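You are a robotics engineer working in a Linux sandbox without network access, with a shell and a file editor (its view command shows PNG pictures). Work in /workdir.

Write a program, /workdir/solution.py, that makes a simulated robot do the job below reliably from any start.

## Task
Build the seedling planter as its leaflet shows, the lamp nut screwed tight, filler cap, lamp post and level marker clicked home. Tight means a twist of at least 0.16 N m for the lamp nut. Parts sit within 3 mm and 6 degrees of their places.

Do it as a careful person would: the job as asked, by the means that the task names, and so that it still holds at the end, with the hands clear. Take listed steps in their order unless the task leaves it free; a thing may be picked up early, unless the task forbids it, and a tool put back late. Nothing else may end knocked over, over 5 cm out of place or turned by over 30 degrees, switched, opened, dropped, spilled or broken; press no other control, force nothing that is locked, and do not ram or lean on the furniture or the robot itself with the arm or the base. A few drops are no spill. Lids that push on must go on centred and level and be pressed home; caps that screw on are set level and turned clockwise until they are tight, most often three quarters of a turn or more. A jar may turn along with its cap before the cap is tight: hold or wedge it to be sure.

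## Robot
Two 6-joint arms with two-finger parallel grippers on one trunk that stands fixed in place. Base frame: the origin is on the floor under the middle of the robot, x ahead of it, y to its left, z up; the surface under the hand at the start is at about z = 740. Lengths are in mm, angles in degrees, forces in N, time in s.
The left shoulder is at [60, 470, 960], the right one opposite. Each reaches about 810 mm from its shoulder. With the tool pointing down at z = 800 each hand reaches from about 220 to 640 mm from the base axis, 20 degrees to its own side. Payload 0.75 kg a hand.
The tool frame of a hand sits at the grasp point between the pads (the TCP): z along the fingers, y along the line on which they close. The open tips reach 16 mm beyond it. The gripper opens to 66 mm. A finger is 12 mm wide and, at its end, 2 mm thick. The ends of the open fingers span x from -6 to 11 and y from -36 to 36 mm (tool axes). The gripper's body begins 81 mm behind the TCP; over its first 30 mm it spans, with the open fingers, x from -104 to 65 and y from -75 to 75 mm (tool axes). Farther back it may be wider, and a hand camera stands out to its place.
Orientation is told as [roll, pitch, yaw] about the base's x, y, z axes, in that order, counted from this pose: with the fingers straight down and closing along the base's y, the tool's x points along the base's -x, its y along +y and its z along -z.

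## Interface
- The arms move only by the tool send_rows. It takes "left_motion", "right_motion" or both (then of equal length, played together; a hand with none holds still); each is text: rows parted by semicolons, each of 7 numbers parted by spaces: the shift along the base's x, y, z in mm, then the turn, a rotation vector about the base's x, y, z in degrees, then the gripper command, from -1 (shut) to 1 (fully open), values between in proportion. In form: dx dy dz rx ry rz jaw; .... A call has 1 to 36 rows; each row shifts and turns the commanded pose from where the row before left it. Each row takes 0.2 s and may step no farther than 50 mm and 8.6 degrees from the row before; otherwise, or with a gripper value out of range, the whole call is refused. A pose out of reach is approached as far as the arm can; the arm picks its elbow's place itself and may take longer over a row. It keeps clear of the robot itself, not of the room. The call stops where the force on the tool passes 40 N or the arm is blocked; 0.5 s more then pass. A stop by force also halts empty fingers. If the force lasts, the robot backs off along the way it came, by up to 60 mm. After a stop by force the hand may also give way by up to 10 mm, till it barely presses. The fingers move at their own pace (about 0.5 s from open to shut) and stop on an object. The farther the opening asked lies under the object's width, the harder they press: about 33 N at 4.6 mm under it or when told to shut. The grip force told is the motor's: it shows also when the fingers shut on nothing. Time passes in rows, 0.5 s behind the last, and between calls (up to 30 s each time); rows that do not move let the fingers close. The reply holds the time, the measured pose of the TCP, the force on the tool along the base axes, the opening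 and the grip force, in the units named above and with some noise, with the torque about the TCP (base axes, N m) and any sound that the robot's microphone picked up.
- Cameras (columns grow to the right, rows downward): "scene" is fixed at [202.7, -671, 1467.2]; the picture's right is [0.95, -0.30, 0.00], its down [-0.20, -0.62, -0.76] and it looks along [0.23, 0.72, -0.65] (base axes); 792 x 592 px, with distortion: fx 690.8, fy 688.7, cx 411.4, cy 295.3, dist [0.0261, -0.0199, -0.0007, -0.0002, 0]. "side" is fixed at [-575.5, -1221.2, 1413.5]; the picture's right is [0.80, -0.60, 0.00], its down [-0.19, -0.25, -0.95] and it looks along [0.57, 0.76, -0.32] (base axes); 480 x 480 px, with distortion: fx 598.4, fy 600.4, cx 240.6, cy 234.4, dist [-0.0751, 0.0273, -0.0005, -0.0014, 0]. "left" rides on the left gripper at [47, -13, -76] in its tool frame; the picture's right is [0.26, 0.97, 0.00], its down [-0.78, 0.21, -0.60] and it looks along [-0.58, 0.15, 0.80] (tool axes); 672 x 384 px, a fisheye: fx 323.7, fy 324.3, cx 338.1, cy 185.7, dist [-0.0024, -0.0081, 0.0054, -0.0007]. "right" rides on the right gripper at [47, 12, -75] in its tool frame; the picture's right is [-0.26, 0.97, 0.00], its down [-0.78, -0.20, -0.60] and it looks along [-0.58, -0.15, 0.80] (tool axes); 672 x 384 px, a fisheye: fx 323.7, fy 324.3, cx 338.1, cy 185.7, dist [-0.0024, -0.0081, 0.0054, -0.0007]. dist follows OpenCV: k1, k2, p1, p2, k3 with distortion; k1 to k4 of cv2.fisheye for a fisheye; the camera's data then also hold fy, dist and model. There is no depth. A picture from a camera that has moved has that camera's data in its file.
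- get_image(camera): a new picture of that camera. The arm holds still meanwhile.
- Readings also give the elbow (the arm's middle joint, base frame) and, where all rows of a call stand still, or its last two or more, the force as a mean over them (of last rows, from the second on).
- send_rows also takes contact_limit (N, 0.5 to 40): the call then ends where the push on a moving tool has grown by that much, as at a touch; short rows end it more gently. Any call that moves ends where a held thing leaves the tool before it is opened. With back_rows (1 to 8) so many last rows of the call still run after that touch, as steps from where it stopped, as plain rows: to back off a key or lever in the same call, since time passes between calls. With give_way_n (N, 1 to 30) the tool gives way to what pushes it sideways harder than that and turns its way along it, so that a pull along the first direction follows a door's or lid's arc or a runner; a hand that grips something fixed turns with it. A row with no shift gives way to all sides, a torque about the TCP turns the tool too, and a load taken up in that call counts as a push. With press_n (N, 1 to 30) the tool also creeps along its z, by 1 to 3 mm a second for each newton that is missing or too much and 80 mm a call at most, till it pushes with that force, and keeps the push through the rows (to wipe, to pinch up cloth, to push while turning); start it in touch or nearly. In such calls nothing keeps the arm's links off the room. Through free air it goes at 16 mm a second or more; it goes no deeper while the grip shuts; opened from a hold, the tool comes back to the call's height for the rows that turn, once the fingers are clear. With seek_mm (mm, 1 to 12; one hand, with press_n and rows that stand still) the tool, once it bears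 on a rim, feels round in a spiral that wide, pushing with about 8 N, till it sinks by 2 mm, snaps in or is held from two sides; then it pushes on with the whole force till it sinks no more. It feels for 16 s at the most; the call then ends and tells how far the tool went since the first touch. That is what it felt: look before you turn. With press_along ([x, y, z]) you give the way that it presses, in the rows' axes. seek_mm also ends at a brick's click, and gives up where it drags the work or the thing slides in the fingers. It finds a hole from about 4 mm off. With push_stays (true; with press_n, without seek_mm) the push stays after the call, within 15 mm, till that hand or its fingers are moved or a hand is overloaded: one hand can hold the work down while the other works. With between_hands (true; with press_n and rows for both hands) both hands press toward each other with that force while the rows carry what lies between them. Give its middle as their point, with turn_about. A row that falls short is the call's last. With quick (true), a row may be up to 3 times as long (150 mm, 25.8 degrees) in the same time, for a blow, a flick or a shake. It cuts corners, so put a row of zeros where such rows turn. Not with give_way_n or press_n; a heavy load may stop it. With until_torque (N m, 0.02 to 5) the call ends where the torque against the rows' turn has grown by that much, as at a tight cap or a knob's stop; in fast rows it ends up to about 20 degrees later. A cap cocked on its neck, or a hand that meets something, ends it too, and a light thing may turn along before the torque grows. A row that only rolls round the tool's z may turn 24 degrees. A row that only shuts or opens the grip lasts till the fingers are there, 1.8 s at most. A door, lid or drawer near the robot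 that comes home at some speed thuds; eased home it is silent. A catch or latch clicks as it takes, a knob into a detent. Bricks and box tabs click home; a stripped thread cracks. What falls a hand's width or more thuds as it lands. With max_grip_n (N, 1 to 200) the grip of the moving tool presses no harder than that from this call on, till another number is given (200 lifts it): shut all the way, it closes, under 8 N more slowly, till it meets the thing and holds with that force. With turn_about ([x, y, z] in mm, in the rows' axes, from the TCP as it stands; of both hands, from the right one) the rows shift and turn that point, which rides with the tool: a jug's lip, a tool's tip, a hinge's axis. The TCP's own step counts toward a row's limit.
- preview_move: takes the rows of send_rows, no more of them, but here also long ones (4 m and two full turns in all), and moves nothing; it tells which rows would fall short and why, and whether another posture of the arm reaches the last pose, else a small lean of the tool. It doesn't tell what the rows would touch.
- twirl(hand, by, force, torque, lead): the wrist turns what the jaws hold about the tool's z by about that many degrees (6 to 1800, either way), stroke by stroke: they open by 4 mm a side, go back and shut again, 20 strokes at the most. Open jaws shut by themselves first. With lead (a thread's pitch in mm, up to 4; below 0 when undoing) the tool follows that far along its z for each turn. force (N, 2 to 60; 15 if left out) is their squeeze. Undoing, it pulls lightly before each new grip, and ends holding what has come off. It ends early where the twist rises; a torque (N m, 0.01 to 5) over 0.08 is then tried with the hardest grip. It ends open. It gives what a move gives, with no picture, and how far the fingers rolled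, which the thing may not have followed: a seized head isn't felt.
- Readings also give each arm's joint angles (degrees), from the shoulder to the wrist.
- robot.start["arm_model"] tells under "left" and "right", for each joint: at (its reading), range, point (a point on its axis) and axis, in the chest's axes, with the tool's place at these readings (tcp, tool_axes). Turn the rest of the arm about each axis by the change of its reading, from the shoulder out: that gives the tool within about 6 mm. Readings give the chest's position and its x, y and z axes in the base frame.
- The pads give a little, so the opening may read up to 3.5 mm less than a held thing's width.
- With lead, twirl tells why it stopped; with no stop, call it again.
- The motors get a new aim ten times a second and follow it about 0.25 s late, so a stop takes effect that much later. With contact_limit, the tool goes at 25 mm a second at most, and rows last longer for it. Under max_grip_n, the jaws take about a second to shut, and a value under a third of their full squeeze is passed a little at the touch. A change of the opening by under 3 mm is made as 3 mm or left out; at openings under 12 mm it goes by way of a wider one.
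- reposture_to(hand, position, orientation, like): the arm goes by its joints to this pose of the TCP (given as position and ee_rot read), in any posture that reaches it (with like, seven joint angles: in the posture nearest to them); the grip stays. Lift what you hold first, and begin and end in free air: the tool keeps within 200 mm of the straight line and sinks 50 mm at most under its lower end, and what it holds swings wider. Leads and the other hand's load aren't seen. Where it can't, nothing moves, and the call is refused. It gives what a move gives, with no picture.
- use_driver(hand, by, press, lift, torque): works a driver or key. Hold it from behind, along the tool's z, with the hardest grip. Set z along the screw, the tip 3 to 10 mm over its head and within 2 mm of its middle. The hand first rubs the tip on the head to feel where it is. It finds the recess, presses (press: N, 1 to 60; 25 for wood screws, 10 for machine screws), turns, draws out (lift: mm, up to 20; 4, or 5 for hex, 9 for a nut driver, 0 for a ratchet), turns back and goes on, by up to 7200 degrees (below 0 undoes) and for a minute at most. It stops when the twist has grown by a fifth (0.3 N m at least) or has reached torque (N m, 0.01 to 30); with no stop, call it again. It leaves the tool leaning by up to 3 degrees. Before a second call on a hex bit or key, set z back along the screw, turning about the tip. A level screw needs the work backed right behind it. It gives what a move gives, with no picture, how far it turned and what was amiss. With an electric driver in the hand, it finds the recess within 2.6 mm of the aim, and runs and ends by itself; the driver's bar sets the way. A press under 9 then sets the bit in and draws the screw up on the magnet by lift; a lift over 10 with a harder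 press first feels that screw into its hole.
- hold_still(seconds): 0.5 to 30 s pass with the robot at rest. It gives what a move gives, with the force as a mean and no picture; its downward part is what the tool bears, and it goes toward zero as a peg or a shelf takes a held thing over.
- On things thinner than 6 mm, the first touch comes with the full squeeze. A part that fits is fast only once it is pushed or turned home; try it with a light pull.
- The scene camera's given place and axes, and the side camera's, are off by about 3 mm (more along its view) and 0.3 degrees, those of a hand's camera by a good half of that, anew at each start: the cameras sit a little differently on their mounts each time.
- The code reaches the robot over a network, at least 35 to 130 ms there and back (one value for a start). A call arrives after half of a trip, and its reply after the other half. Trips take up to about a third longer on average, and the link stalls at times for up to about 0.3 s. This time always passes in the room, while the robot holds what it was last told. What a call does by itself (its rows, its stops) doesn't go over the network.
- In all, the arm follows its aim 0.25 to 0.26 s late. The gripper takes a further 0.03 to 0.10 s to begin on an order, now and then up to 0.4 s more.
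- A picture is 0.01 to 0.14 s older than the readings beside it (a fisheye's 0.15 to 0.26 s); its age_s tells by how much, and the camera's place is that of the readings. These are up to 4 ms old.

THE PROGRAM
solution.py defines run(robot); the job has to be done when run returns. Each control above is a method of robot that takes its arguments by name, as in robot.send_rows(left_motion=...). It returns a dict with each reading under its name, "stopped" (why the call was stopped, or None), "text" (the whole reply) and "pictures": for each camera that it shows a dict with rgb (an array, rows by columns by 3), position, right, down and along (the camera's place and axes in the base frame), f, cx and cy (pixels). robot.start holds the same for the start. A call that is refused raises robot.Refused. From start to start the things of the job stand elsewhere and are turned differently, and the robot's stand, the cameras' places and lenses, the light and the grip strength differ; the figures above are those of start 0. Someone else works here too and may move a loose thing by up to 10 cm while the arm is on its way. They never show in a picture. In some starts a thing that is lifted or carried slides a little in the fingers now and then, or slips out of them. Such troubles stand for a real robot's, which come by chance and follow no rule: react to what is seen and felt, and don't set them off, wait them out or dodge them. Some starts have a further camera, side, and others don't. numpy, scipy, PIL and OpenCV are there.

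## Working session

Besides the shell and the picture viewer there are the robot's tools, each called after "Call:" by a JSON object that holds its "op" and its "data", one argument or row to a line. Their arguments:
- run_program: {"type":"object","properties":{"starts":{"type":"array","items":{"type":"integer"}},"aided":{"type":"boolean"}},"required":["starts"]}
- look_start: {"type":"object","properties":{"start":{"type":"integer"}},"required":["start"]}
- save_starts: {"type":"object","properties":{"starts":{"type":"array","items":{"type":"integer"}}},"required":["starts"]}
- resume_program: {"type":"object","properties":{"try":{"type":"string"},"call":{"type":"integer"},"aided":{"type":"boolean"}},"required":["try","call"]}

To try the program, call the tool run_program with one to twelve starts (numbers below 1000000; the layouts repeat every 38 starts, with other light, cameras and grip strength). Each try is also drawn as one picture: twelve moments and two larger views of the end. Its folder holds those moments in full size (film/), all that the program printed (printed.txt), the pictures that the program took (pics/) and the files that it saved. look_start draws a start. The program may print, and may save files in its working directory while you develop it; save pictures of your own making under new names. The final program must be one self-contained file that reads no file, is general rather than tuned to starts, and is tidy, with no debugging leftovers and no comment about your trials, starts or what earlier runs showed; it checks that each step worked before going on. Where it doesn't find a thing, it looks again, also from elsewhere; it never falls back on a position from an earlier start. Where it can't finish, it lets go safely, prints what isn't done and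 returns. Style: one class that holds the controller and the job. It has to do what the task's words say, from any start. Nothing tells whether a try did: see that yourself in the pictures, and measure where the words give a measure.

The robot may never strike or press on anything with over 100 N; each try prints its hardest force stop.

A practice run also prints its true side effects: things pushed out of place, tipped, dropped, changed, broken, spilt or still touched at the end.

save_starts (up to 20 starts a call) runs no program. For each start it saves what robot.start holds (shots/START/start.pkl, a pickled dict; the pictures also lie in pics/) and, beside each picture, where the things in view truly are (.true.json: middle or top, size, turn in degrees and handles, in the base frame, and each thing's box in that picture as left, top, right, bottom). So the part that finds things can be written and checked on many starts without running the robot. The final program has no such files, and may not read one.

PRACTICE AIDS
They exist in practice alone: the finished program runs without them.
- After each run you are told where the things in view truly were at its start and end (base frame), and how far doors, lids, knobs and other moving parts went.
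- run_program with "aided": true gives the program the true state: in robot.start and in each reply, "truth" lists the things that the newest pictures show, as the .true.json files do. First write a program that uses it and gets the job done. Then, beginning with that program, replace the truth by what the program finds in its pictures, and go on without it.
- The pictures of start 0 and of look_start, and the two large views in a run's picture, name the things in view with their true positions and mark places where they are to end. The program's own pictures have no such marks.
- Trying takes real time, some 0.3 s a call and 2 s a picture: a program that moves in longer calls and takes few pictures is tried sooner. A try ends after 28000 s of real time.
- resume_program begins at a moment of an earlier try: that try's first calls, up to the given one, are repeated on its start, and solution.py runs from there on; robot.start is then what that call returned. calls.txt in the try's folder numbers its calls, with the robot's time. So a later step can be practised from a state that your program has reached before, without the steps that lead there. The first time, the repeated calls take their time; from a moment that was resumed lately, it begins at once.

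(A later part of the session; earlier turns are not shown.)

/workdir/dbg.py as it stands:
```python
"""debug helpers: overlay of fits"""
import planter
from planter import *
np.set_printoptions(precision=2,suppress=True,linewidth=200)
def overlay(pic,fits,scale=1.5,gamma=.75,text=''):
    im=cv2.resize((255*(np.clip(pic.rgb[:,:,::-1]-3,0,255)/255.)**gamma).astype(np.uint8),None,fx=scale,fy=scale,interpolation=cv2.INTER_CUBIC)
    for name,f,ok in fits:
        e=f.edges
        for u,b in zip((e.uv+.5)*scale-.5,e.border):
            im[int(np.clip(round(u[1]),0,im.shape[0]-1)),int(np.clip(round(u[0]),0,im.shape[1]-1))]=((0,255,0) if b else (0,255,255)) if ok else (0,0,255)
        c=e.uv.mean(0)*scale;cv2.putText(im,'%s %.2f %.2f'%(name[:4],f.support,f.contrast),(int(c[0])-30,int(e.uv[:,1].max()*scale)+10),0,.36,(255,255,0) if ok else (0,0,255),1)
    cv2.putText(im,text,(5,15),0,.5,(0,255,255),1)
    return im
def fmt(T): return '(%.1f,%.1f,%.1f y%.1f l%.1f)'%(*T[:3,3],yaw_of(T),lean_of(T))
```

View /workdir/v/a.png

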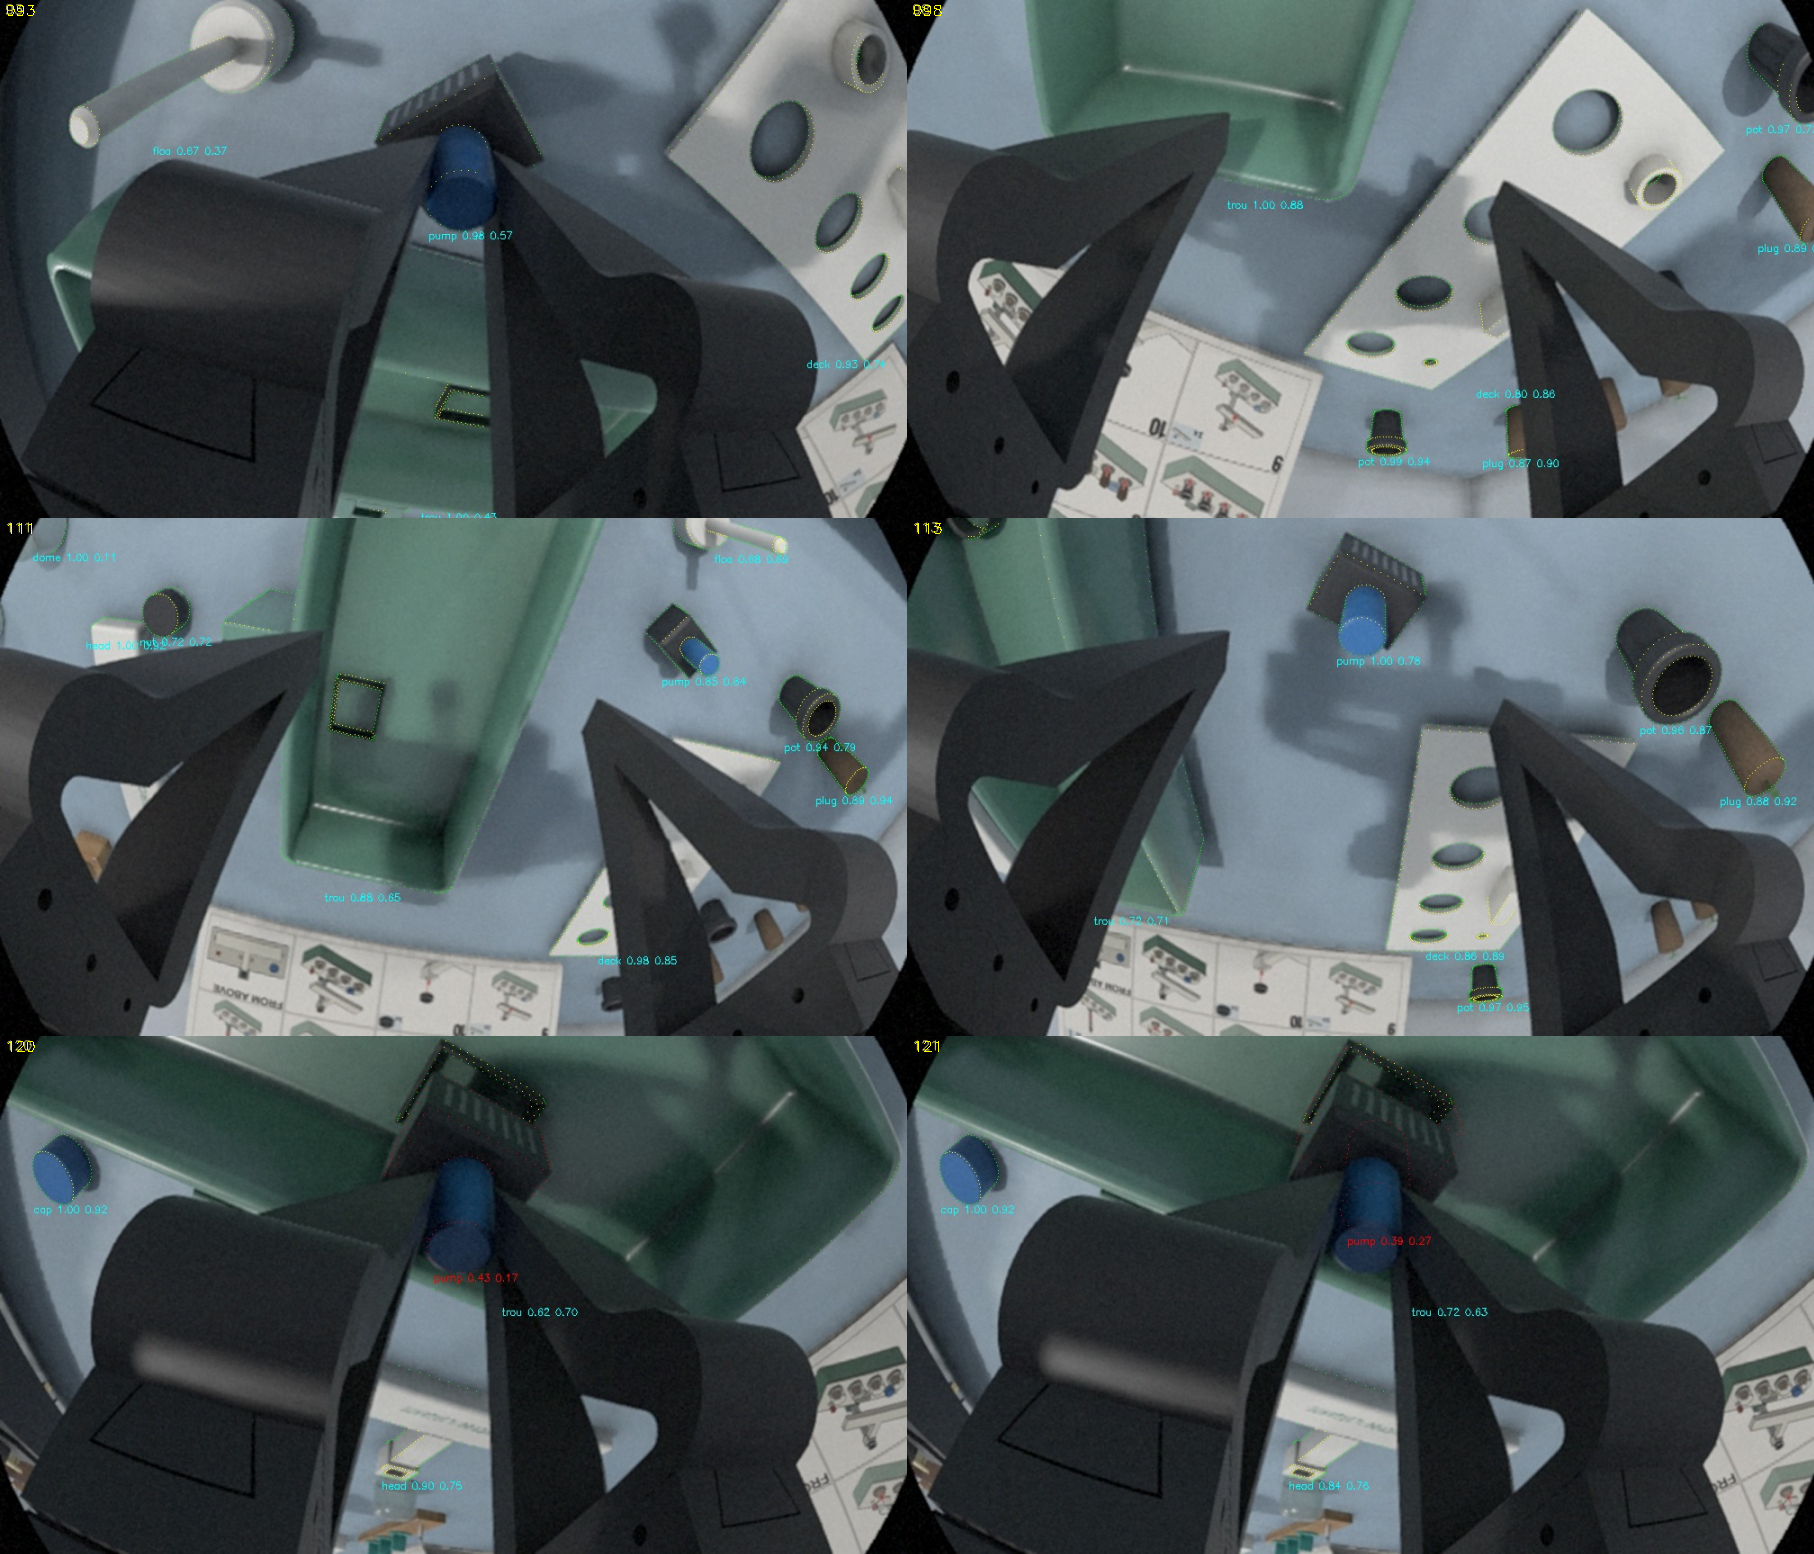

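```bash
cd /workdir && ls && wc -l src/*.py && cat build.sh && cat solution.py && cat devrun.py
```

```text
__pycache__
ba.py
build.sh
dbg.py
dev.py
devrun.py
geo.py
geo_old.py
kin.py
models.py
pics
planter.py
runs
shots
solution.py
src
start0
v
vis.py
  243 src/1_geo.py
  251 src/2_eye.py
  191 src/3_models.py
  280 src/4_class.py
  144 src/5_plan.py
  248 src/6_job.py
 1357 total
#!/bin/sh
cd /workdir && cat src/[0-9]_*.py > planter.py
import sys;sys.path.insert(0,'/workdir')
from devrun import *
def run(robot):
    b=begin(robot,'/workdir/runs/009_start1/ck_033.pkl');b.verbose=2
    b.fixtures[:3]=SURROUNDINGS
    def f():
        b.fetch_trough();b.show();b.checkpoint('trough')
        for n in ('pump','float','deck'):
            t=b.the(n);how=FITTINGS[n][0];b.fit_in(n,how);b.miss(t,t.parent,how.seat);b.checkpoint(n)
    guard(b,f)
"""dev wrapper: logs, overlays, checkpoints"""
import sys,os,json,pickle,time,traceback,importlib
sys.path.insert(0,'/workdir')
from dbg import *
class Rob:
    def __init__(s,robot,n=0): s.r=robot;s.start=robot.start;s.n=n;s.log=[];s.last=robot.start;s.Refused=robot.Refused;s.truth=robot.start.get('truth')
    def __getattr__(s,name):
        f=getattr(s.r,name)
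        def g(**kw):
            t=time.time();r=f(**kw);s.n+=1
            if 'time_s' in r: s.last=r
            if r.get('truth'): s.truth=r['truth']
            s.log.append(dict(n=s.n,name=name,kw=kw,r={k:v for k,v in r.items() if k!='pictures'},dt=time.time()-t,pic={c:{k:v for k,v in p.items() if k!='rgb'} for c,p in r.get('pictures',{}).items()}))
            extra=[l for l in r.get('text','').split('\n') if l and not l.startswith(('time_s','left_','right_','chest')) and 'joints allow' not in l] if name!='get_image' else []
            if r.get('stopped') or extra: print('   #%d'%s.n,name,'STOP' if r.get('stopped') else '',r.get('stopped') or '',extra)
            return r
        return g
class Dev(Builder):
    verbose=1
    def say(s,*a): print('#%d'%s.robot.n,*a,flush=True)
    def photograph(s,h): s.pic=super().photograph(h);s.fits=[];return s.pic
    def match(s,pic,h,t):
        f=super().match(pic,h,t)
        if f: s.fits.append([t.name,f,False]);f.t=t
        return f
    def absorb(s,h,t,f):
        for e in s.fits:
            if e[1] is f: e[2]=True
        super().absorb(h,t,f)
    def look(s,h,*w,**k):
        was={id(t):s.pose(t) for t in w if t.base is not None};known=[t.known for t in s.things]
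        ok=super().look(h,*w,**k);os.makedirs('ov',exist_ok=True)
        fits=[e for e in s.fits if e[2] or e[1].support>.45 or e[0] in [t.name for t in w]]
        cv2.imwrite('ov/%03d.jpg'%s.robot.n,overlay(s.pic,fits,text=str(s.robot.n)),[cv2.IMWRITE_JPEG_QUALITY,92])
        q={}
        for n,f,o in s.fits:
            if o or id(f.t) not in q: q[id(f.t)]='%.2f/%.2f/%d'%(f.support,f.contrast,f.count)
        s.say(' look',h.name[0],' '.join('%s%s[%s] d=%s'%('' if t.seen else '!',t.name,q.get(id(t),''),(difference(was[id(t)],s.pose(t))/[1,1,1,DEGREE,DEGREE,DEGREE]).round(1) if id(t) in was and t.base is not None else '') for t in w),
              *[('+' if t.known else 'LOST ')+t.name for t,k in zip(s.things,known) if k!=t.known])
        pickle.dump(dict(h=h.name,state=s.state()),open('ov/%03d.pkl'%s.robot.n,'wb')) if s.verbose>1 else 0
        return ok
    def drive(s,h,path,free=True,**k):
        q0=h.q;r=super().drive(h,path,free,**k)
        if s.verbose>1:
            e=forward(h.shoulder,h.q)[0][:3,3]-forward(h.shoulder,path[-1])[0][:3,3]
            s.say('   drive',h.name[0],len(path),'mv',((path[-1]-q0)/DEGREE).round(1),'err',((h.q-path[-1])/DEGREE).round(2),'tcp',e.round(1),'' if free else 'C F%s gap %s'%(s.F,h.gap))
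        return r
    def grip(s,h,o): super().grip(h,o);s.say(' grip',o,'gap',h.gap,'F',s.robot.last[h.name+'_grip_force'])
    def pick(s,t,w):
        T=s.pose(t)@w.grasp;s.say('PICK',t.name,fmt(s.pose(t)),w.hand.name,'cost %.1f tilt %.0f'%(w.cost,180-lean_of(T)),(s.joints(w.hand,T)/DEGREE).round(0));return super().pick(t,w)
    def miss(s,t,p,seat):
        m=super().miss(t,p,seat);s.say(' miss',t.name,(m/[1,1,1,DEGREE,DEGREE,DEGREE]).round(1));return m
    def send(s,h,aims,**k):
        r=super().send(h,aims,**k);s.F=s.robot.last[h.name+'_contact_force'];s.Tq=s.robot.last[h.name+'_ft_torque']
        if s.verbose>2 or getattr(s,'pushing',0): s.say('   send',h.name[0],fmt(s.pose(h.held or h)),'F',s.F,'T',s.Tq,'gap',h.gap)
        return r
    def push(s,*a): s.pushing=1;r=super().push(*a);s.pushing=0;return r
    def state(s): return {k:v for k,v in s.__dict__.items() if k not in('robot','pic','fits')}
    def checkpoint(s,tag):
        pickle.dump(dict(n=s.robot.n,tag=tag,state=s.state()),open('ck_%03d.pkl'%s.robot.n,'wb'));s.say('CHECKPOINT',tag,'t=%.0f'%s.robot.last['time_s'],'real %.0f'%(time.time()-T0))
    def show(s):
        print('; '.join(t.name+fmt(s.pose(t)) for t in s.things if t.base is not None))
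        for h in s.hands: x=s.x[h.slot];print(h.name,'off',x[:6]/DEGREE,'sag',x[6:12]/DEGREE,'shift',x[12:15],'lag',(h.lag[:12]/DEGREE).round(2))
T0=time.time()
def begin(robot,ck=None,cls=Dev):
    if ck is None: return cls(Rob(robot))
    c=pickle.load(open(ck,'rb'));b=cls.__new__(cls);b.__dict__.update(c['state']);b.robot=Rob(robot,c.get('n') or int(os.path.basename(ck)[-7:-4]))
    for t in b.things:
        if t.model is t.kind.model: t.model=KINDS[t.name].model
        elif t.name=='post': t.model=BARE_POST
        t.kind=KINDS[t.name]
    return b
def guard(b,f):
    try: f()
    except Exception: traceback.print_exc(file=sys.stdout)
    finally:
        b.checkpoint('end');b.show();pickle.dump(b.robot.log,open('log.pkl','wb'))
```

```bash
cd /workdir && cat src/1_geo.py src/2_eye.py
```

```text
"""Builds the seedling planter with two soft arms and their hand cameras.

Models of the parts are fitted to the edges in the hand cameras' pictures. One Kalman filter holds the
parts' poses and the errors of the arms' readings. The arms are driven in joint space, ahead of their
friction. Lengths are in mm; angles are in radians, but yaw and tilt are in degrees.
"""
import itertools
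import math
from types import SimpleNamespace as Bag

import cv2
import numpy as np
from scipy.linalg import block_diag
from scipy.spatial.transform import Rotation

TABLE = 740.0
DEGREE = math.pi / 180
UP = np.array([0.0, 0.0, 1.0])
QUADRANTS = np.array([(-1, -1), (-1, 1), (1, -1), (1, 1)])


# ---------------------------------------------------------------- poses

def skew(v):
    return np.array([[0, -v[2], v[1]], [v[2], 0, -v[0]], [-v[1], v[0], 0]])


def turn(v):
    """Rotation matrix of a rotation vector."""
    return cv2.Rodrigues(np.array(v, float))[0]


def frame(p=(0, 0, 0), R=None):
    T = np.eye(4)
    T[:3, 3] = p
    if R is not None:
        T[:3, :3] = R
    return T


def upright(x, y, z=TABLE, yaw=0.0):
    return frame((x, y, z), turn((0, 0, yaw * DEGREE)))


def nudge(v):
    """The pose of a shift and a rotation vector."""
    return frame(v[:3], turn(v[3:]))


def inverse(T):
    return frame(-T[:3, :3].T @ T[:3, 3], T[:3, :3].T)


def difference(A, B):
    """The nudge that leads from pose A to pose B, in A's axes."""
    T = inverse(A) @ B
    return np.r_[T[:3, 3], Rotation.from_matrix(T[:3, :3]).as_rotvec()]


def adjoint(T):
    """Carries a small nudge from T's frame to its parent's."""
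    A = np.zeros((6, 6))
    A[:3, :3] = A[3:, 3:] = T[:3, :3]
    A[:3, 3:] = skew(T[:3, 3]) @ T[:3, :3]
    return A


def apply(T, P):
    return np.asarray(P, float) @ T[:3, :3].T + T[:3, 3]


def norm(v):
    return np.linalg.norm(v, axis=-1)


def unit(v):
    return v / (norm(v)[..., None] + 1e-12)


def yaw_of(T):
    return math.atan2(T[1, 0], T[0, 0]) / DEGREE


def lean_of(T):
    """The angle between a pose's z and its parent's, in degrees."""
    return math.acos(np.clip(T[2, 2], -1, 1)) / DEGREE


def wrap(angle, period=360.0):
    return (angle + period / 2) % period - period / 2


def pointing(yaw, tilt):
    """The tool's orientation, its fingers swung from straight down toward yaw by tilt."""
    return frame(R=turn((0, 0, yaw * DEGREE)) @ turn((0, (180 - tilt) * DEGREE, 0)))


# ---------------------------------------------------------------- shapes

# Per colour: log brightness, log red/blue and log greenness, each against the table top; then their spreads.
COLOURS = ['table', 'white', 'black', 'brown', 'blue', 'red', 'green', 'clear', 'wood', 'steel']
TINTS = np.array([(-0.1, 0, 0), (0.25, 0.24, -0.015), (-1.15, 0.08, -0.01), (-0.8, 0.6, -0.01), (-0.4, -0.85, 0.07),
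                  (-0.4, 1.25, -0.45), (-0.3, -0.03, 0.19), (-0.05, 0.11, 0.012), (-0.2, 0.9, 0.05),
                  (-0.15, 0.08, -0.01)])
SPREADS = np.array([(0.3, 0.032, 0.018), (0.3, 0.05, 0.022), (0.35, 0.09, 0.05), (0.35, 0.15, 0.045), (0.35, 0.3, 0.08),
                    (0.4, 0.35, 0.2), (0.4, 0.08, 0.07), (0.25, 0.035, 0.02), (0.35, 0.2, 0.06), (0.3, 0.04, 0.02)])
TO_TINT = np.array([(1 / 3, 1 / 3, 1 / 3), (1, 0, -1), (-0.5, 1, -0.5)], np.float32)


def lathe(colour, profile, at=(0, 0), core=(0, 0)):
    """A body, or with colour None a hollow: a rising profile of (radius, height, bevel) swept round a rectangle."""
    profile = np.array([(*row, 0)[:3] for row in profile], float)
    at, core = np.array(at, float), np.array(core, float)
    half = core + profile[:, 0].max()
    return Bag(colour=colour, profile=profile, at=at, core=core,
               lo=np.r_[at - half, profile[0, 1]], hi=np.r_[at + half, profile[-1, 1]])


def rod(colour, radius, z, at=(0, 0), bevel=0.0):
    return lathe(colour, [(radius, z[0]), (radius, z[1], bevel)], at)


def block(colour, half, z, at=(0, 0), bevel=0.0):
    corner = max(bevel, 0.2)
    return lathe(colour, [(corner, z[0], bevel), (corner, z[1], bevel)], at, np.subtract(half, corner))


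def filled(parts, P):
    """For each point the number (from 1) of the part that it lies in, else 0."""
    out = np.zeros(P.shape[:-1], int)
    x, y, z = P[..., 0], P[..., 1], P[..., 2]
    for i, part in enumerate(parts):
        lo, hi = part.lo, part.hi
        hit = (z > lo[2]) & (z < hi[2]) & (x > lo[0]) & (x < hi[0]) & (y > lo[1]) & (y < hi[1])
        off = np.maximum(abs(np.c_[x[hit], y[hit]] - part.at) - part.core, 0)
        hit[hit] = np.hypot(*off.T) < np.interp(z[hit], part.profile[:, 1], part.profile[:, 0])
        out[hit] = i + 1 if part.colour else 0
    return out


def distance(parts, P):
    """About how far each point lies outside the parts; hollows are open upward."""
    out = np.full(len(P), np.inf)
    for part in parts:
        off = abs(P[:, :2] - part.at) - part.core
        side = np.hypot(*np.maximum(off, 0).T) + np.minimum(off.max(1), 0) - part.profile[:, 0].max()
        below = part.lo[2] - P[:, 2]
        if part.colour:
            end = np.maximum(below, P[:, 2] - part.hi[2])
            out = np.minimum(out, np.hypot(np.maximum(side, 0), np.maximum(end, 0)) + np.clip(side, end, None).clip(None, 0))
        else:
            out = np.maximum(out, -np.maximum(side, below))
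    return out


def ring(part, radius):
    """Points round a part at that radius from its core, and their outward directions."""
    t = np.linspace(0, 2 * np.pi, int(np.clip(radius * 4.5, 20, 44)) * (radius > 2.5), endpoint=False) + 0.05
    out = [np.c_[np.cos(t), np.sin(t)]]
    points = [np.sign(out[0]) * part.core]
    for a, b in ((0, 1), (1, 0)):
        n = int(min(part.core[b] / 1.2, 12 + part.core[b] / 5))
        along = np.outer((np.arange(n) * 2 + 1 - n) / max(n, 1), np.eye(2)[b] * part.core)
        for side in (-1, 1):
            out.append(np.tile(np.eye(2)[a] * side, (n, 1)))
            points.append(out[-1] * part.core + along)
    out = np.vstack(out)
    return part.at + np.vstack(points) + radius * out, out


def shape(*parts):
    """A thing's model: its parts, those of their edges that lie on its surface, and their flanks."""
    edges, flanks = [], []
    for i, part in enumerate(parts):
        rz = part.profile[:, :2]
        steps = np.diff(np.vstack([[-1, rz[0, 1]], rz, [-1, rz[-1, 1]]]), axis=0)
        faces = unit(np.c_[steps[:, 1], -steps[:, 0]])
        for k, (radius, z, bevel) in enumerate(part.profile):
            P, out = ring(part, radius)
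            one = np.ones((len(P), 1))
            if faces[k] @ faces[k + 1] < 0.9:
                edges.append(np.c_[P, z * one, out * faces[k, 0], one * faces[k, 1],
                                   out * faces[k + 1, 0], one * faces[k + 1, 1], bevel * one])
            if k and part.colour and steps[k, 1] > 4:
                free = rz[k - 1, 1] + part.profile[k - 1, 2], z - bevel
                n = int(min((free[1] - free[0]) / 2.2, 30)) + 1
                for height in np.linspace(*free, 2 * n + 1)[1::2]:
                    for corner in np.unique(QUADRANTS * np.sign(part.core), axis=0):
                        flanks.append([*(part.at + corner * part.core), np.interp(height, rz[:, 1], rz[:, 0]), height,
                                       *faces[k], *corner, i])
    E = np.vstack(edges)
    around = QUADRANTS[:, :1] * E[:, None, 3:6] + QUADRANTS[:, 1:] * E[:, None, 6:9]
    inside = filled(parts, E[:, None, :3] + 0.3 * around)
    colours = np.array([0] + [COLOURS.index(p.colour or 'table') for p in parts])
    count = (inside > 0).sum(1)
    seam = (count == 3) & np.array([len(set(c)) > 2 for c in colours[inside]])
    keep = (count == 1) | seam
    E, inside, seam = E[keep], inside[keep], seam[keep]
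    signs = np.where(seam[:, None], QUADRANTS[inside.argmin(1)], -QUADRANTS[inside.argmax(1)])
    lo, hi = np.min([p.lo for p in parts], 0), np.max([p.hi for p in parts], 0)
    return Bag(parts=parts, colours=colours, lo=lo, hi=hi, middle=(lo + hi) / 2, size=norm(hi - lo) / 2,
               P=E[:, :3], n1=E[:, 3:6] * signs[:, :1], n2=E[:, 6:9] * signs[:, 1:], bevel=E[:, 9] * ~seam, seam=seam,
               part=inside.max(1), flanks=np.tile(flanks, (2, 1)))


def contour(model, eye):
    """The model's edges as seen from eye (in its own frame), hidden ones included."""
    view = unit(eye - model.P)
    a, b = (model.n1 * view).sum(1), (model.n2 * view).sum(1)
    outline = (a * b < 0) & ~model.seam
    across = unit(np.cross(np.cross(model.n1, model.n2), view))
    middle = unit(model.n1 + model.n2)
    across *= np.where((across * middle).sum(1) < 0, -1, 1)[:, None]
    bulge = np.where(outline[:, None], across, middle)
    P = model.P + model.bevel[:, None] * (bulge - model.n1 - model.n2)
    x, y, r, z, nr, nz, cx, cy, part = model.flanks.T
    cos = (r + nz / nr * (z - eye[2])) / (np.hypot(eye[0] - x, eye[1] - y) + 1e-6)
    t = np.arctan2(eye[1] - y, eye[0] - x) + np.arccos(np.clip(cos, -1, 1)) * np.repeat([-1, 1], len(x) // 2)
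    c, s = np.cos(t), np.sin(t)
    normal = np.c_[nr * c, nr * s, nz]
    crease = (np.minimum(a, b) > 0.06) & (model.bevel < 1.6)
    return Bag(P=np.vstack([P, np.c_[x + r * c, y + r * s, z]]), across=np.vstack([across, normal]),
               lift=np.vstack([0.6 * bulge + 0.5 * model.bevel[:, None] * middle, 0.6 * normal]),
               outline=np.r_[outline, np.ones(len(x), bool)], part=np.r_[model.part, part.astype(int) + 1],
               seen=np.r_[outline | crease, (abs(cos) < 0.97) & (c * cx >= 0) & (s * cy >= 0)])


def pierced(model, A, B):
    """For the lines from the points A to B: the first part of the model that each meets (from 1), else 0."""
    d = B - A + 1e-9
    t0, t1 = (model.lo - A) / d, (model.hi - A) / d
    near = np.clip(np.minimum(t0, t1).max(1), 0, 1)
    far = np.clip(np.maximum(t0, t1).min(1), 0, 1)
    hit = np.flatnonzero(far > near)
    out = np.zeros(len(A), int)
    if len(hit):
        n = int(np.clip(model.size, 20, 56))
        t = near[hit, None] + (far - near)[hit, None] * ((np.arange(n) + 0.5) / n) ** 1.3
        inside = filled(model.parts, A[hit, None] + t[..., None] * d[hit, None])
        out[hit] = inside[np.arange(len(hit)), (inside > 0).argmax(1)]
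    return out


# ---------------------------------------------------------------- pictures

MOUNT = frame((47.23, -12.4, -75.65), Rotation.from_matrix(
    [[0.256, -0.7758, -0.5767], [0.9667, 0.2054, 0.1527], [0, -0.5966, 0.8025]]).as_matrix())
MOUNTS = {'left': MOUNT, 'right': np.diag([1, -1, 1, 1.0]) @ MOUNT @ np.diag([-1, 1, 1, 1.0])}
# A finger in the tool's frame, y counted outward from its pad: two convex hulls, and three sharp edges.
FINGER_HULLS = [np.array([(-1.2, 0, 16), (9, 0, 16.3), (-1.2, 2.4, 16), (8.5, 2.4, 16), (-28, 7.5, -60), (22, 6, -47),
                          (21.5, 26, -45), (-28, 26, -60), (22, 6, -66), (22, 26, -66)]),
                np.array([(x, y, z) for y in (4.5, 25.5)
                          for x, z in ((22, -43), (29, -46), (32, -51), (31, -57), (24, -61), (22, -72), (0, -66))])]
FINGER_EDGES = [((-2.39, 0.32, 12.6), (-20.83, 5.38, -39), 30), ((9.28, 3.83, 12.5), (16.47, 18.31, -22.5), 24),
                ((7.8, 0.13, 16.23), (1.2, 0, 15.97), 8)]


def project(pic, P):
    """Pixels of points given in the fisheye camera's frame."""
    k = pic.dist
    r = np.hypot(P[..., 0], P[..., 1]) + 1e-9
    t = np.minimum(np.arctan2(r, P[..., 2]), 1.6)
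    t2 = t * t
    bent = t * (1 + t2 * (k[0] + t2 * (k[1] + t2 * (k[2] + t2 * k[3]))))
    return P[..., :2] * (bent / r)[..., None] * pic.focal + pic.centre


def rays(pic, uv):
    """Unit rays of pixels, in the camera's frame."""
    m = (uv - pic.centre) / pic.focal
    for _ in range(3):
        t = norm(m)[:, None] + 1e-9
        P = np.c_[m * np.sin(t) / t, np.cos(t)]
        m = m + (uv - project(pic, P)) / pic.focal
    return P


def pixels(pic, uv):
    """Rows and columns of the nearest pixels."""
    height, width = pic.free.shape
    return (uv[..., 1] + 0.5).astype(int).clip(0, height - 1), (uv[..., 0] + 0.5).astype(int).clip(0, width - 1)


def picture(data, mount, gap):
    """A hand camera's reply, with the pixels that neither the fingers nor the lens's rim hide."""
    rgb = np.asarray(data['rgb']) + np.float32(3)
    pic = Bag(rgb=rgb, focal=np.array([data['f'], data['fy']]), centre=np.array([data['cx'], data['cy']]),
              dist=np.array(data['dist']))
    rows, columns = np.indices(rgb.shape[:2])
    mask = (np.hypot(columns - pic.centre[0], rows - pic.centre[1]) > 345).astype(np.uint8)
    mask[[0, -1]] = mask[:, [0, -1]] = 1
    t = np.linspace(0, 1, 7)[:, None, None, None]
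    for side in (1, -1):
        for hull in FINGER_HULLS:
            P = apply(inverse(mount), (hull + [0, gap / 2, 0]) * [1, side, 1])
            lines = project(pic, P[:, None] + t * (P - P[:, None])).round().astype(np.int32)
            for a, b, c in itertools.combinations(range(len(P)), 3):
                cv2.fillPoly(mask, [np.vstack([lines[:, a, b], lines[:, b, c], lines[:, c, a]])], 1)
    pic.free = cv2.dilate(mask, np.ones((7, 7), np.uint8)) == 0
    return pic


def table_colour(pic, about, reach):
    """Log brightness, redness and greenness of the lit table top, sought within reach of about; None if little is seen."""
    tint = np.log(cv2.GaussianBlur(pic.rgb, (0, 0), 1.5)[pic.free][::3]) @ TO_TINT.T
    tint = tint[(abs(tint[:, 1] - about[1]) < reach) & (abs(tint[:, 2] - about[2]) < 0.06) & (tint[:, 0] > 3.9)]
    if len(tint) < 2500:
        return None
    counts, bins = np.histogram(tint[:, 1], 45, (-0.55, -0.1))
    tint = tint[abs(tint[:, 1] - bins[np.convolve(counts, np.ones(5), 'same').argmax()] - 0.005) < 0.04]
    return np.median(tint[tint[:, 0] >= np.median(tint[:, 0])], 0) if len(tint) else None


def develop(pic, table):
    """Adds the picture's colours, balanced on the table top, and each pixel's chance of being each colour."""
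    rgb = pic.rgb / np.float32(np.exp(np.linalg.solve(TO_TINT, table)))
    pic.linear = cv2.GaussianBlur(rgb, (0, 0), 0.7) @ TO_TINT.T
    tint = cv2.split(np.log(cv2.GaussianBlur(rgb, (0, 0), 1.1)) @ TO_TINT.T)
    odds = np.zeros((len(COLOURS), *pic.free.shape), np.float32)
    for i in range(len(COLOURS) - 1):
        miss = sum(((layer - float(m)) / float(s)) ** 2 for layer, m, s in zip(tint, TINTS[i], SPREADS[i]))
        odds[i] = 1 / float(SPREADS[i].prod()) / np.square(np.square(1 + miss / 10) * (1 + miss / 10))
    pic.chance = odds / (odds.sum(0) + 0.5)


def visible_edges(pic, model, pose, others=()):
    """The seen edges of a model at pose (camera's frame) and the colours on both sides; others are (model, pose)."""
    eye = inverse(pose)[:3, 3]
    c = contour(model, eye)
    uv = project(pic, apply(pose, c.P))
    start = c.P + c.lift
    bare = np.flatnonzero(c.seen)
    bare = bare[pierced(model, start[bare], eye) == 0]
    i = bare[pic.free[pixels(pic, uv[bare])]]
    end = start + 300 * unit(c.P - eye)
    behind = np.zeros(len(start), int)
    for other, place in others:
        there = inverse(place) @ pose
        i = i[pierced(other, apply(there, start[i]), apply(there, eye)) == 0]
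        hit = other.colours[pierced(other, apply(there, start[i]), apply(there, end[i]))]
        behind[i] = np.where(hit > 0, hit, behind[i])
    hit = model.colours[pierced(model, start[i], end[i])]
    inner, outer = model.colours[c.part[i]], np.where(hit > 0, hit, behind[i])
    return placed(pic, pose, Bag(P=c.P[i], across=c.across[i], inner=inner, outer=outer, outline=c.outline[i],
                                 border=c.outline[i] & (inner != outer), share=len(i) / max(len(bare), 1)))


def placed(pic, pose, edges):
    """Gives edges their pixels and normals at pose, and how far each moves along its normal with a nudge of the pose."""
    P, across = apply(pose, edges.P), edges.across @ pose[:3, :3].T
    edges.uv = project(pic, P)
    slope = (project(pic, P[:, None] + 0.01 * np.eye(3)) - edges.uv[:, None]) / 0.01
    along = np.einsum('nij,ni->nj', slope, np.cross(across, P))
    normal = unit(np.c_[-along[:, 1], along[:, 0]])
    edges.normal = normal * np.sign(np.einsum('nij,ni,nj->n', slope, across, normal))[:, None]
    moves = np.einsum('nij,nj->ni', slope, edges.normal) @ pose[:3, :3]
    edges.moves = np.c_[moves, np.cross(edges.P, moves)]
    return edges


def find_edges(pic, edges, reach):
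    """How far along its normal each edge truly lies (pixels), and how clear it is (0 to 1)."""
    steps = np.arange(-reach - 1.5, reach + 1.6, 0.5)
    side = np.c_[-edges.normal[:, 1], edges.normal[:, 0]][:, None]
    spots = edges.uv[:, None] + steps[:, None] * edges.normal[:, None]
    line = sum(cv2.remap(pic.linear, (spots + k * side).astype(np.float32), None, cv2.INTER_LINEAR,
                         borderMode=cv2.BORDER_REPLICATE) for k in (-1.2, 0, 1.2)) / 3
    drop = line[:, :-4] - line[:, 4:]
    light = np.exp(TINTS[:, :1])
    colours = np.c_[light, light * TINTS[:, 1:]]
    key = unit((colours[edges.inner] - colours[edges.outer]) * [0.12, 0.6, 1]) * [0.3, 0.8, 1]
    plain = ~edges.border | (edges.inner == COLOURS.index('steel'))
    strength = np.where(plain[:, None], 0.25 * abs(drop[..., 0]), (drop * key[:, None]).sum(2))
    a, b, c = strength[:, :-2], strength[:, 1:-1], strength[:, 2:]
    score = ((b >= a) & (b > c)) * np.clip(b, 0, 0.06) * np.exp(-0.5 * (steps[3:-3] / (0.6 * reach)) ** 2)
    rows, best = np.arange(len(score)), score.argmax(1)
    a, b, c = a[rows, best], b[rows, best], c[rows, best]
    offset = steps[3:-3][best] + 0.25 * np.clip((a - c) / (a - 2 * b + c - 1e-9), -1, 1)
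    return offset, (score[rows, best] > 0) * np.clip((b - 0.008) / 0.04, 0, 1) * np.where(plain, 0.5, 1)


def contrast(pic, edges, shifts, depth):
    """For each shift (pixels): how well the borders part their own colour from the rest, from -1 to 1."""
    i = np.flatnonzero(edges.border & (edges.inner != COLOURS.index('steel')))
    i = i[::len(i) // 90 + 1]
    inside, outside = (pixels(pic, edges.uv[i] + shifts[:, None] + k * depth * edges.normal[i]) for k in (-1, 1))
    step = pic.chance[(edges.inner[i], *inside)] - pic.chance[(edges.inner[i], *outside)]
    return (step * pic.free[inside] * pic.free[outside]).sum(1) / max(len(i), 1)


def fit(pic, model, pose, spread, others=()):
    """Fits a model to the picture from pose (camera's frame), whose nudge has the covariance spread.

    Gives the pose found, what the picture alone tells about a nudge of it, and how well it fits; None if out of view.
    """
    edges = visible_edges(pic, model, pose, others)
    if edges.border.sum() < 10:
        return None
    doubt = 3 * np.sqrt(((edges.moves @ spread) * edges.moves).sum(1).max())
    move = np.zeros(6)
    if doubt > 4:
        steps = np.linspace(-1, 1, 2 * int(min(doubt, 18)) + 1) * min(doubt, 70)
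        shifts = np.stack(np.meshgrid(steps, steps), -1).reshape(-1, 2)
        score = contrast(pic, edges, shifts, 1 + steps[1] - steps[0]) - 0.15 * (norm(shifts) / doubt) ** 2
        weighted = edges.moves.T * 5 / len(edges.P)
        move = spread @ np.linalg.solve(np.eye(6) + weighted @ edges.moves @ spread,
                                        weighted @ edges.normal @ shifts[score.argmax()])
    first = min(doubt, 4 + 40 * model.size / norm(apply(pose, model.middle)), 14)
    for k, reach in enumerate([r for r in (14, 10, 7, 5) if r <= first] + [4, 3, 2, 2]):
        found = pose @ nudge(move)
        if doubt > 4 and (k == 0 or reach == 3):
            edges = visible_edges(pic, model, found, others)
            if edges.border.sum() < 10:
                return None
        offset, clear = find_edges(pic, placed(pic, found, edges), reach)
        weight = clear / (1 + (3 * offset / reach) ** 2) ** 2 / max(0.5, reach / 3) ** 2
        # The last column lets the whole outline swell, as blur and errors of the model make it seem to.
        swell = edges.outline * (0.25 + 0.1 * norm(edges.moves[:, :3]))
        moves = np.c_[edges.moves, swell]
        sums = (moves.T * weight) @ np.c_[moves, offset]
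        sums = sums[:6] - np.outer(sums[:6, 6], sums[6]) / (sums[6, 6] + 1)
        weights, pull = sums[:, :6], sums[:, 7]
        move = spread @ np.linalg.solve(np.eye(6) + weights @ spread, pull + weights @ move)
    close = abs(offset) < 0.8 + 0.25 * norm(edges.moves[:, :3])
    support, parting = (close & (clear > 0.1))[edges.border].mean(), contrast(pic, edges, np.zeros((1, 2)), 2.5)[0]
    return Bag(pose=found, weights=weights, pull=pull, edges=edges, count=edges.border.sum(), share=edges.share,
               support=support, contrast=parting, score=support + max(parting, 0) / 2)


def fit_mount(pic, mount, gap):
    """The camera's true pose on the tool, from the open fingers' edges in its picture."""
    P = np.vstack([np.linspace(a, b, n) for a, b, n in FINGER_EDGES])
    along = np.vstack([np.tile(np.subtract(b, a), (n, 1)) for a, b, n in FINGER_EDGES])
    P, along, out = (np.vstack([v, v * [1, -1, 1]]) for v in (P + [0, gap / 2, 0], along, P - [4, 2, 0]))
    across = np.cross(along, P - mount[:3, 3])
    black = np.full(len(P), COLOURS.index('black'))
    edges = Bag(P=P, across=unit(across * (across * out).sum(1)[:, None]), inner=black, outer=0 * black, border=black > 0)
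    prior = np.diag(np.array([1.5, 1.5, 1.8, 0.002, 0.002, 0.002]) ** -2.0)
    move = np.zeros(6)
    for reach in (16, 14, 10, 6, 4, 3, 2, 2):
        found = mount @ nudge(move)
        offset, clear = find_edges(pic, placed(pic, inverse(found), edges), reach)
        moves = -edges.moves @ adjoint(found)
        weighted = moves.T * clear / (1 + (2 * offset / reach) ** 2) ** 2 / max(0.7, reach / 4) ** 2
        move = move + np.linalg.solve(weighted @ moves + prior, weighted @ offset - prior @ move)
    return mount @ nudge(move)


def patches(pic, camera, chance, height, cell, swell):
    """The likely pixels, cast onto a level plane: the middles of the cells of each connected patch."""
    rows, columns = np.nonzero(cv2.blur(chance, (3, 3))[::2, ::2] > 0.55)
    sight = rays(pic, 2.0 * np.c_[columns, rows]) @ camera[:3, :3].T
    sight = sight[sight[:, 2] < -0.3]
    spots = camera[:2, 3] + sight[:, :2] * ((height - camera[2, 3]) / sight[:, 2:])
    grid = np.zeros((np.ptp(WORK_AREA, axis=0) // cell + 1).astype(int), np.uint8)
    grid[tuple(((spots[within(spots, WORK_AREA)] - WORK_AREA[0]) // cell).astype(int).T)] = 1
    count, labels = cv2.connectedComponents(cv2.dilate(grid, np.ones((2 * swell + 1,) * 2, np.uint8)))
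    return [(np.argwhere(labels == k) + 0.5) * cell + WORK_AREA[0] for k in range(1, count)
            if 0.15 < grid[labels == k].sum() / 100]


def guesses(pic, camera, model, rests, unknown):
    """Poses on the table, the likeliest first, at which the model's outline would bound its colours among unknown."""
    body = model.parts[0]
    seed, size = (body.lo + body.hi) / 2, norm(body.hi - body.lo) / 2
    cell = np.clip(size / 10, 2, 9)
    own = pic.chance[np.unique(model.colours)[1:]].sum(0)
    found = []
    for spots in patches(pic, camera, pic.chance[model.colours[1]] * unknown, apply(rests[0], seed)[2], cell, 2):
        spots = spots[::len(spots) // 900 + 1]
        for rest in rests:
            shifts = np.c_[spots - apply(rest, seed)[:2], np.zeros(len(spots))]
            eye = apply(inverse(rest), camera[:3, 3] - np.median(shifts, 0))
            c = contour(model, eye)
            i = np.flatnonzero(c.outline & c.seen & (model.colours[c.part] != COLOURS.index('steel')))
            i = i[::len(i) // 90 + 1]
            start, sight = c.P[i] + c.lift[i], 300 * unit(c.P[i] - eye)
            i = i[pierced(model, start, start - sight) + pierced(model, start, start + sight) == 0]
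            inside, outside = (pixels(pic, project(pic, apply(inverse(camera), shifts[:, None] + apply(rest, P))))
                               for P in (c.P[i] - cell * c.across[i], c.P[i] + cell * c.across[i]))
            step = np.where(pic.free[inside] & pic.free[outside], own[inside] * unknown[inside] - own[outside], 0.15)
            score = step.sum(1) / max(len(i), 1)
            found += [(score[k], frame(shifts[k]) @ rest) for k in np.argsort(-score)[:40] if score[k] > 0.3]
    poses = []
    for _, pose in sorted(found, key=lambda entry: -entry[0]):
        if all(norm(apply(pose, seed) - apply(p, seed)) > size or np.trace(p[:3, :3].T @ pose[:3, :3]) < 0.9 for p in poses):
            poses.append(pose)
    return poses[:6]


def within(P, area):
    return ((P[..., :2] > area[0]) & (P[..., :2] < area[1])).all(-1)
```

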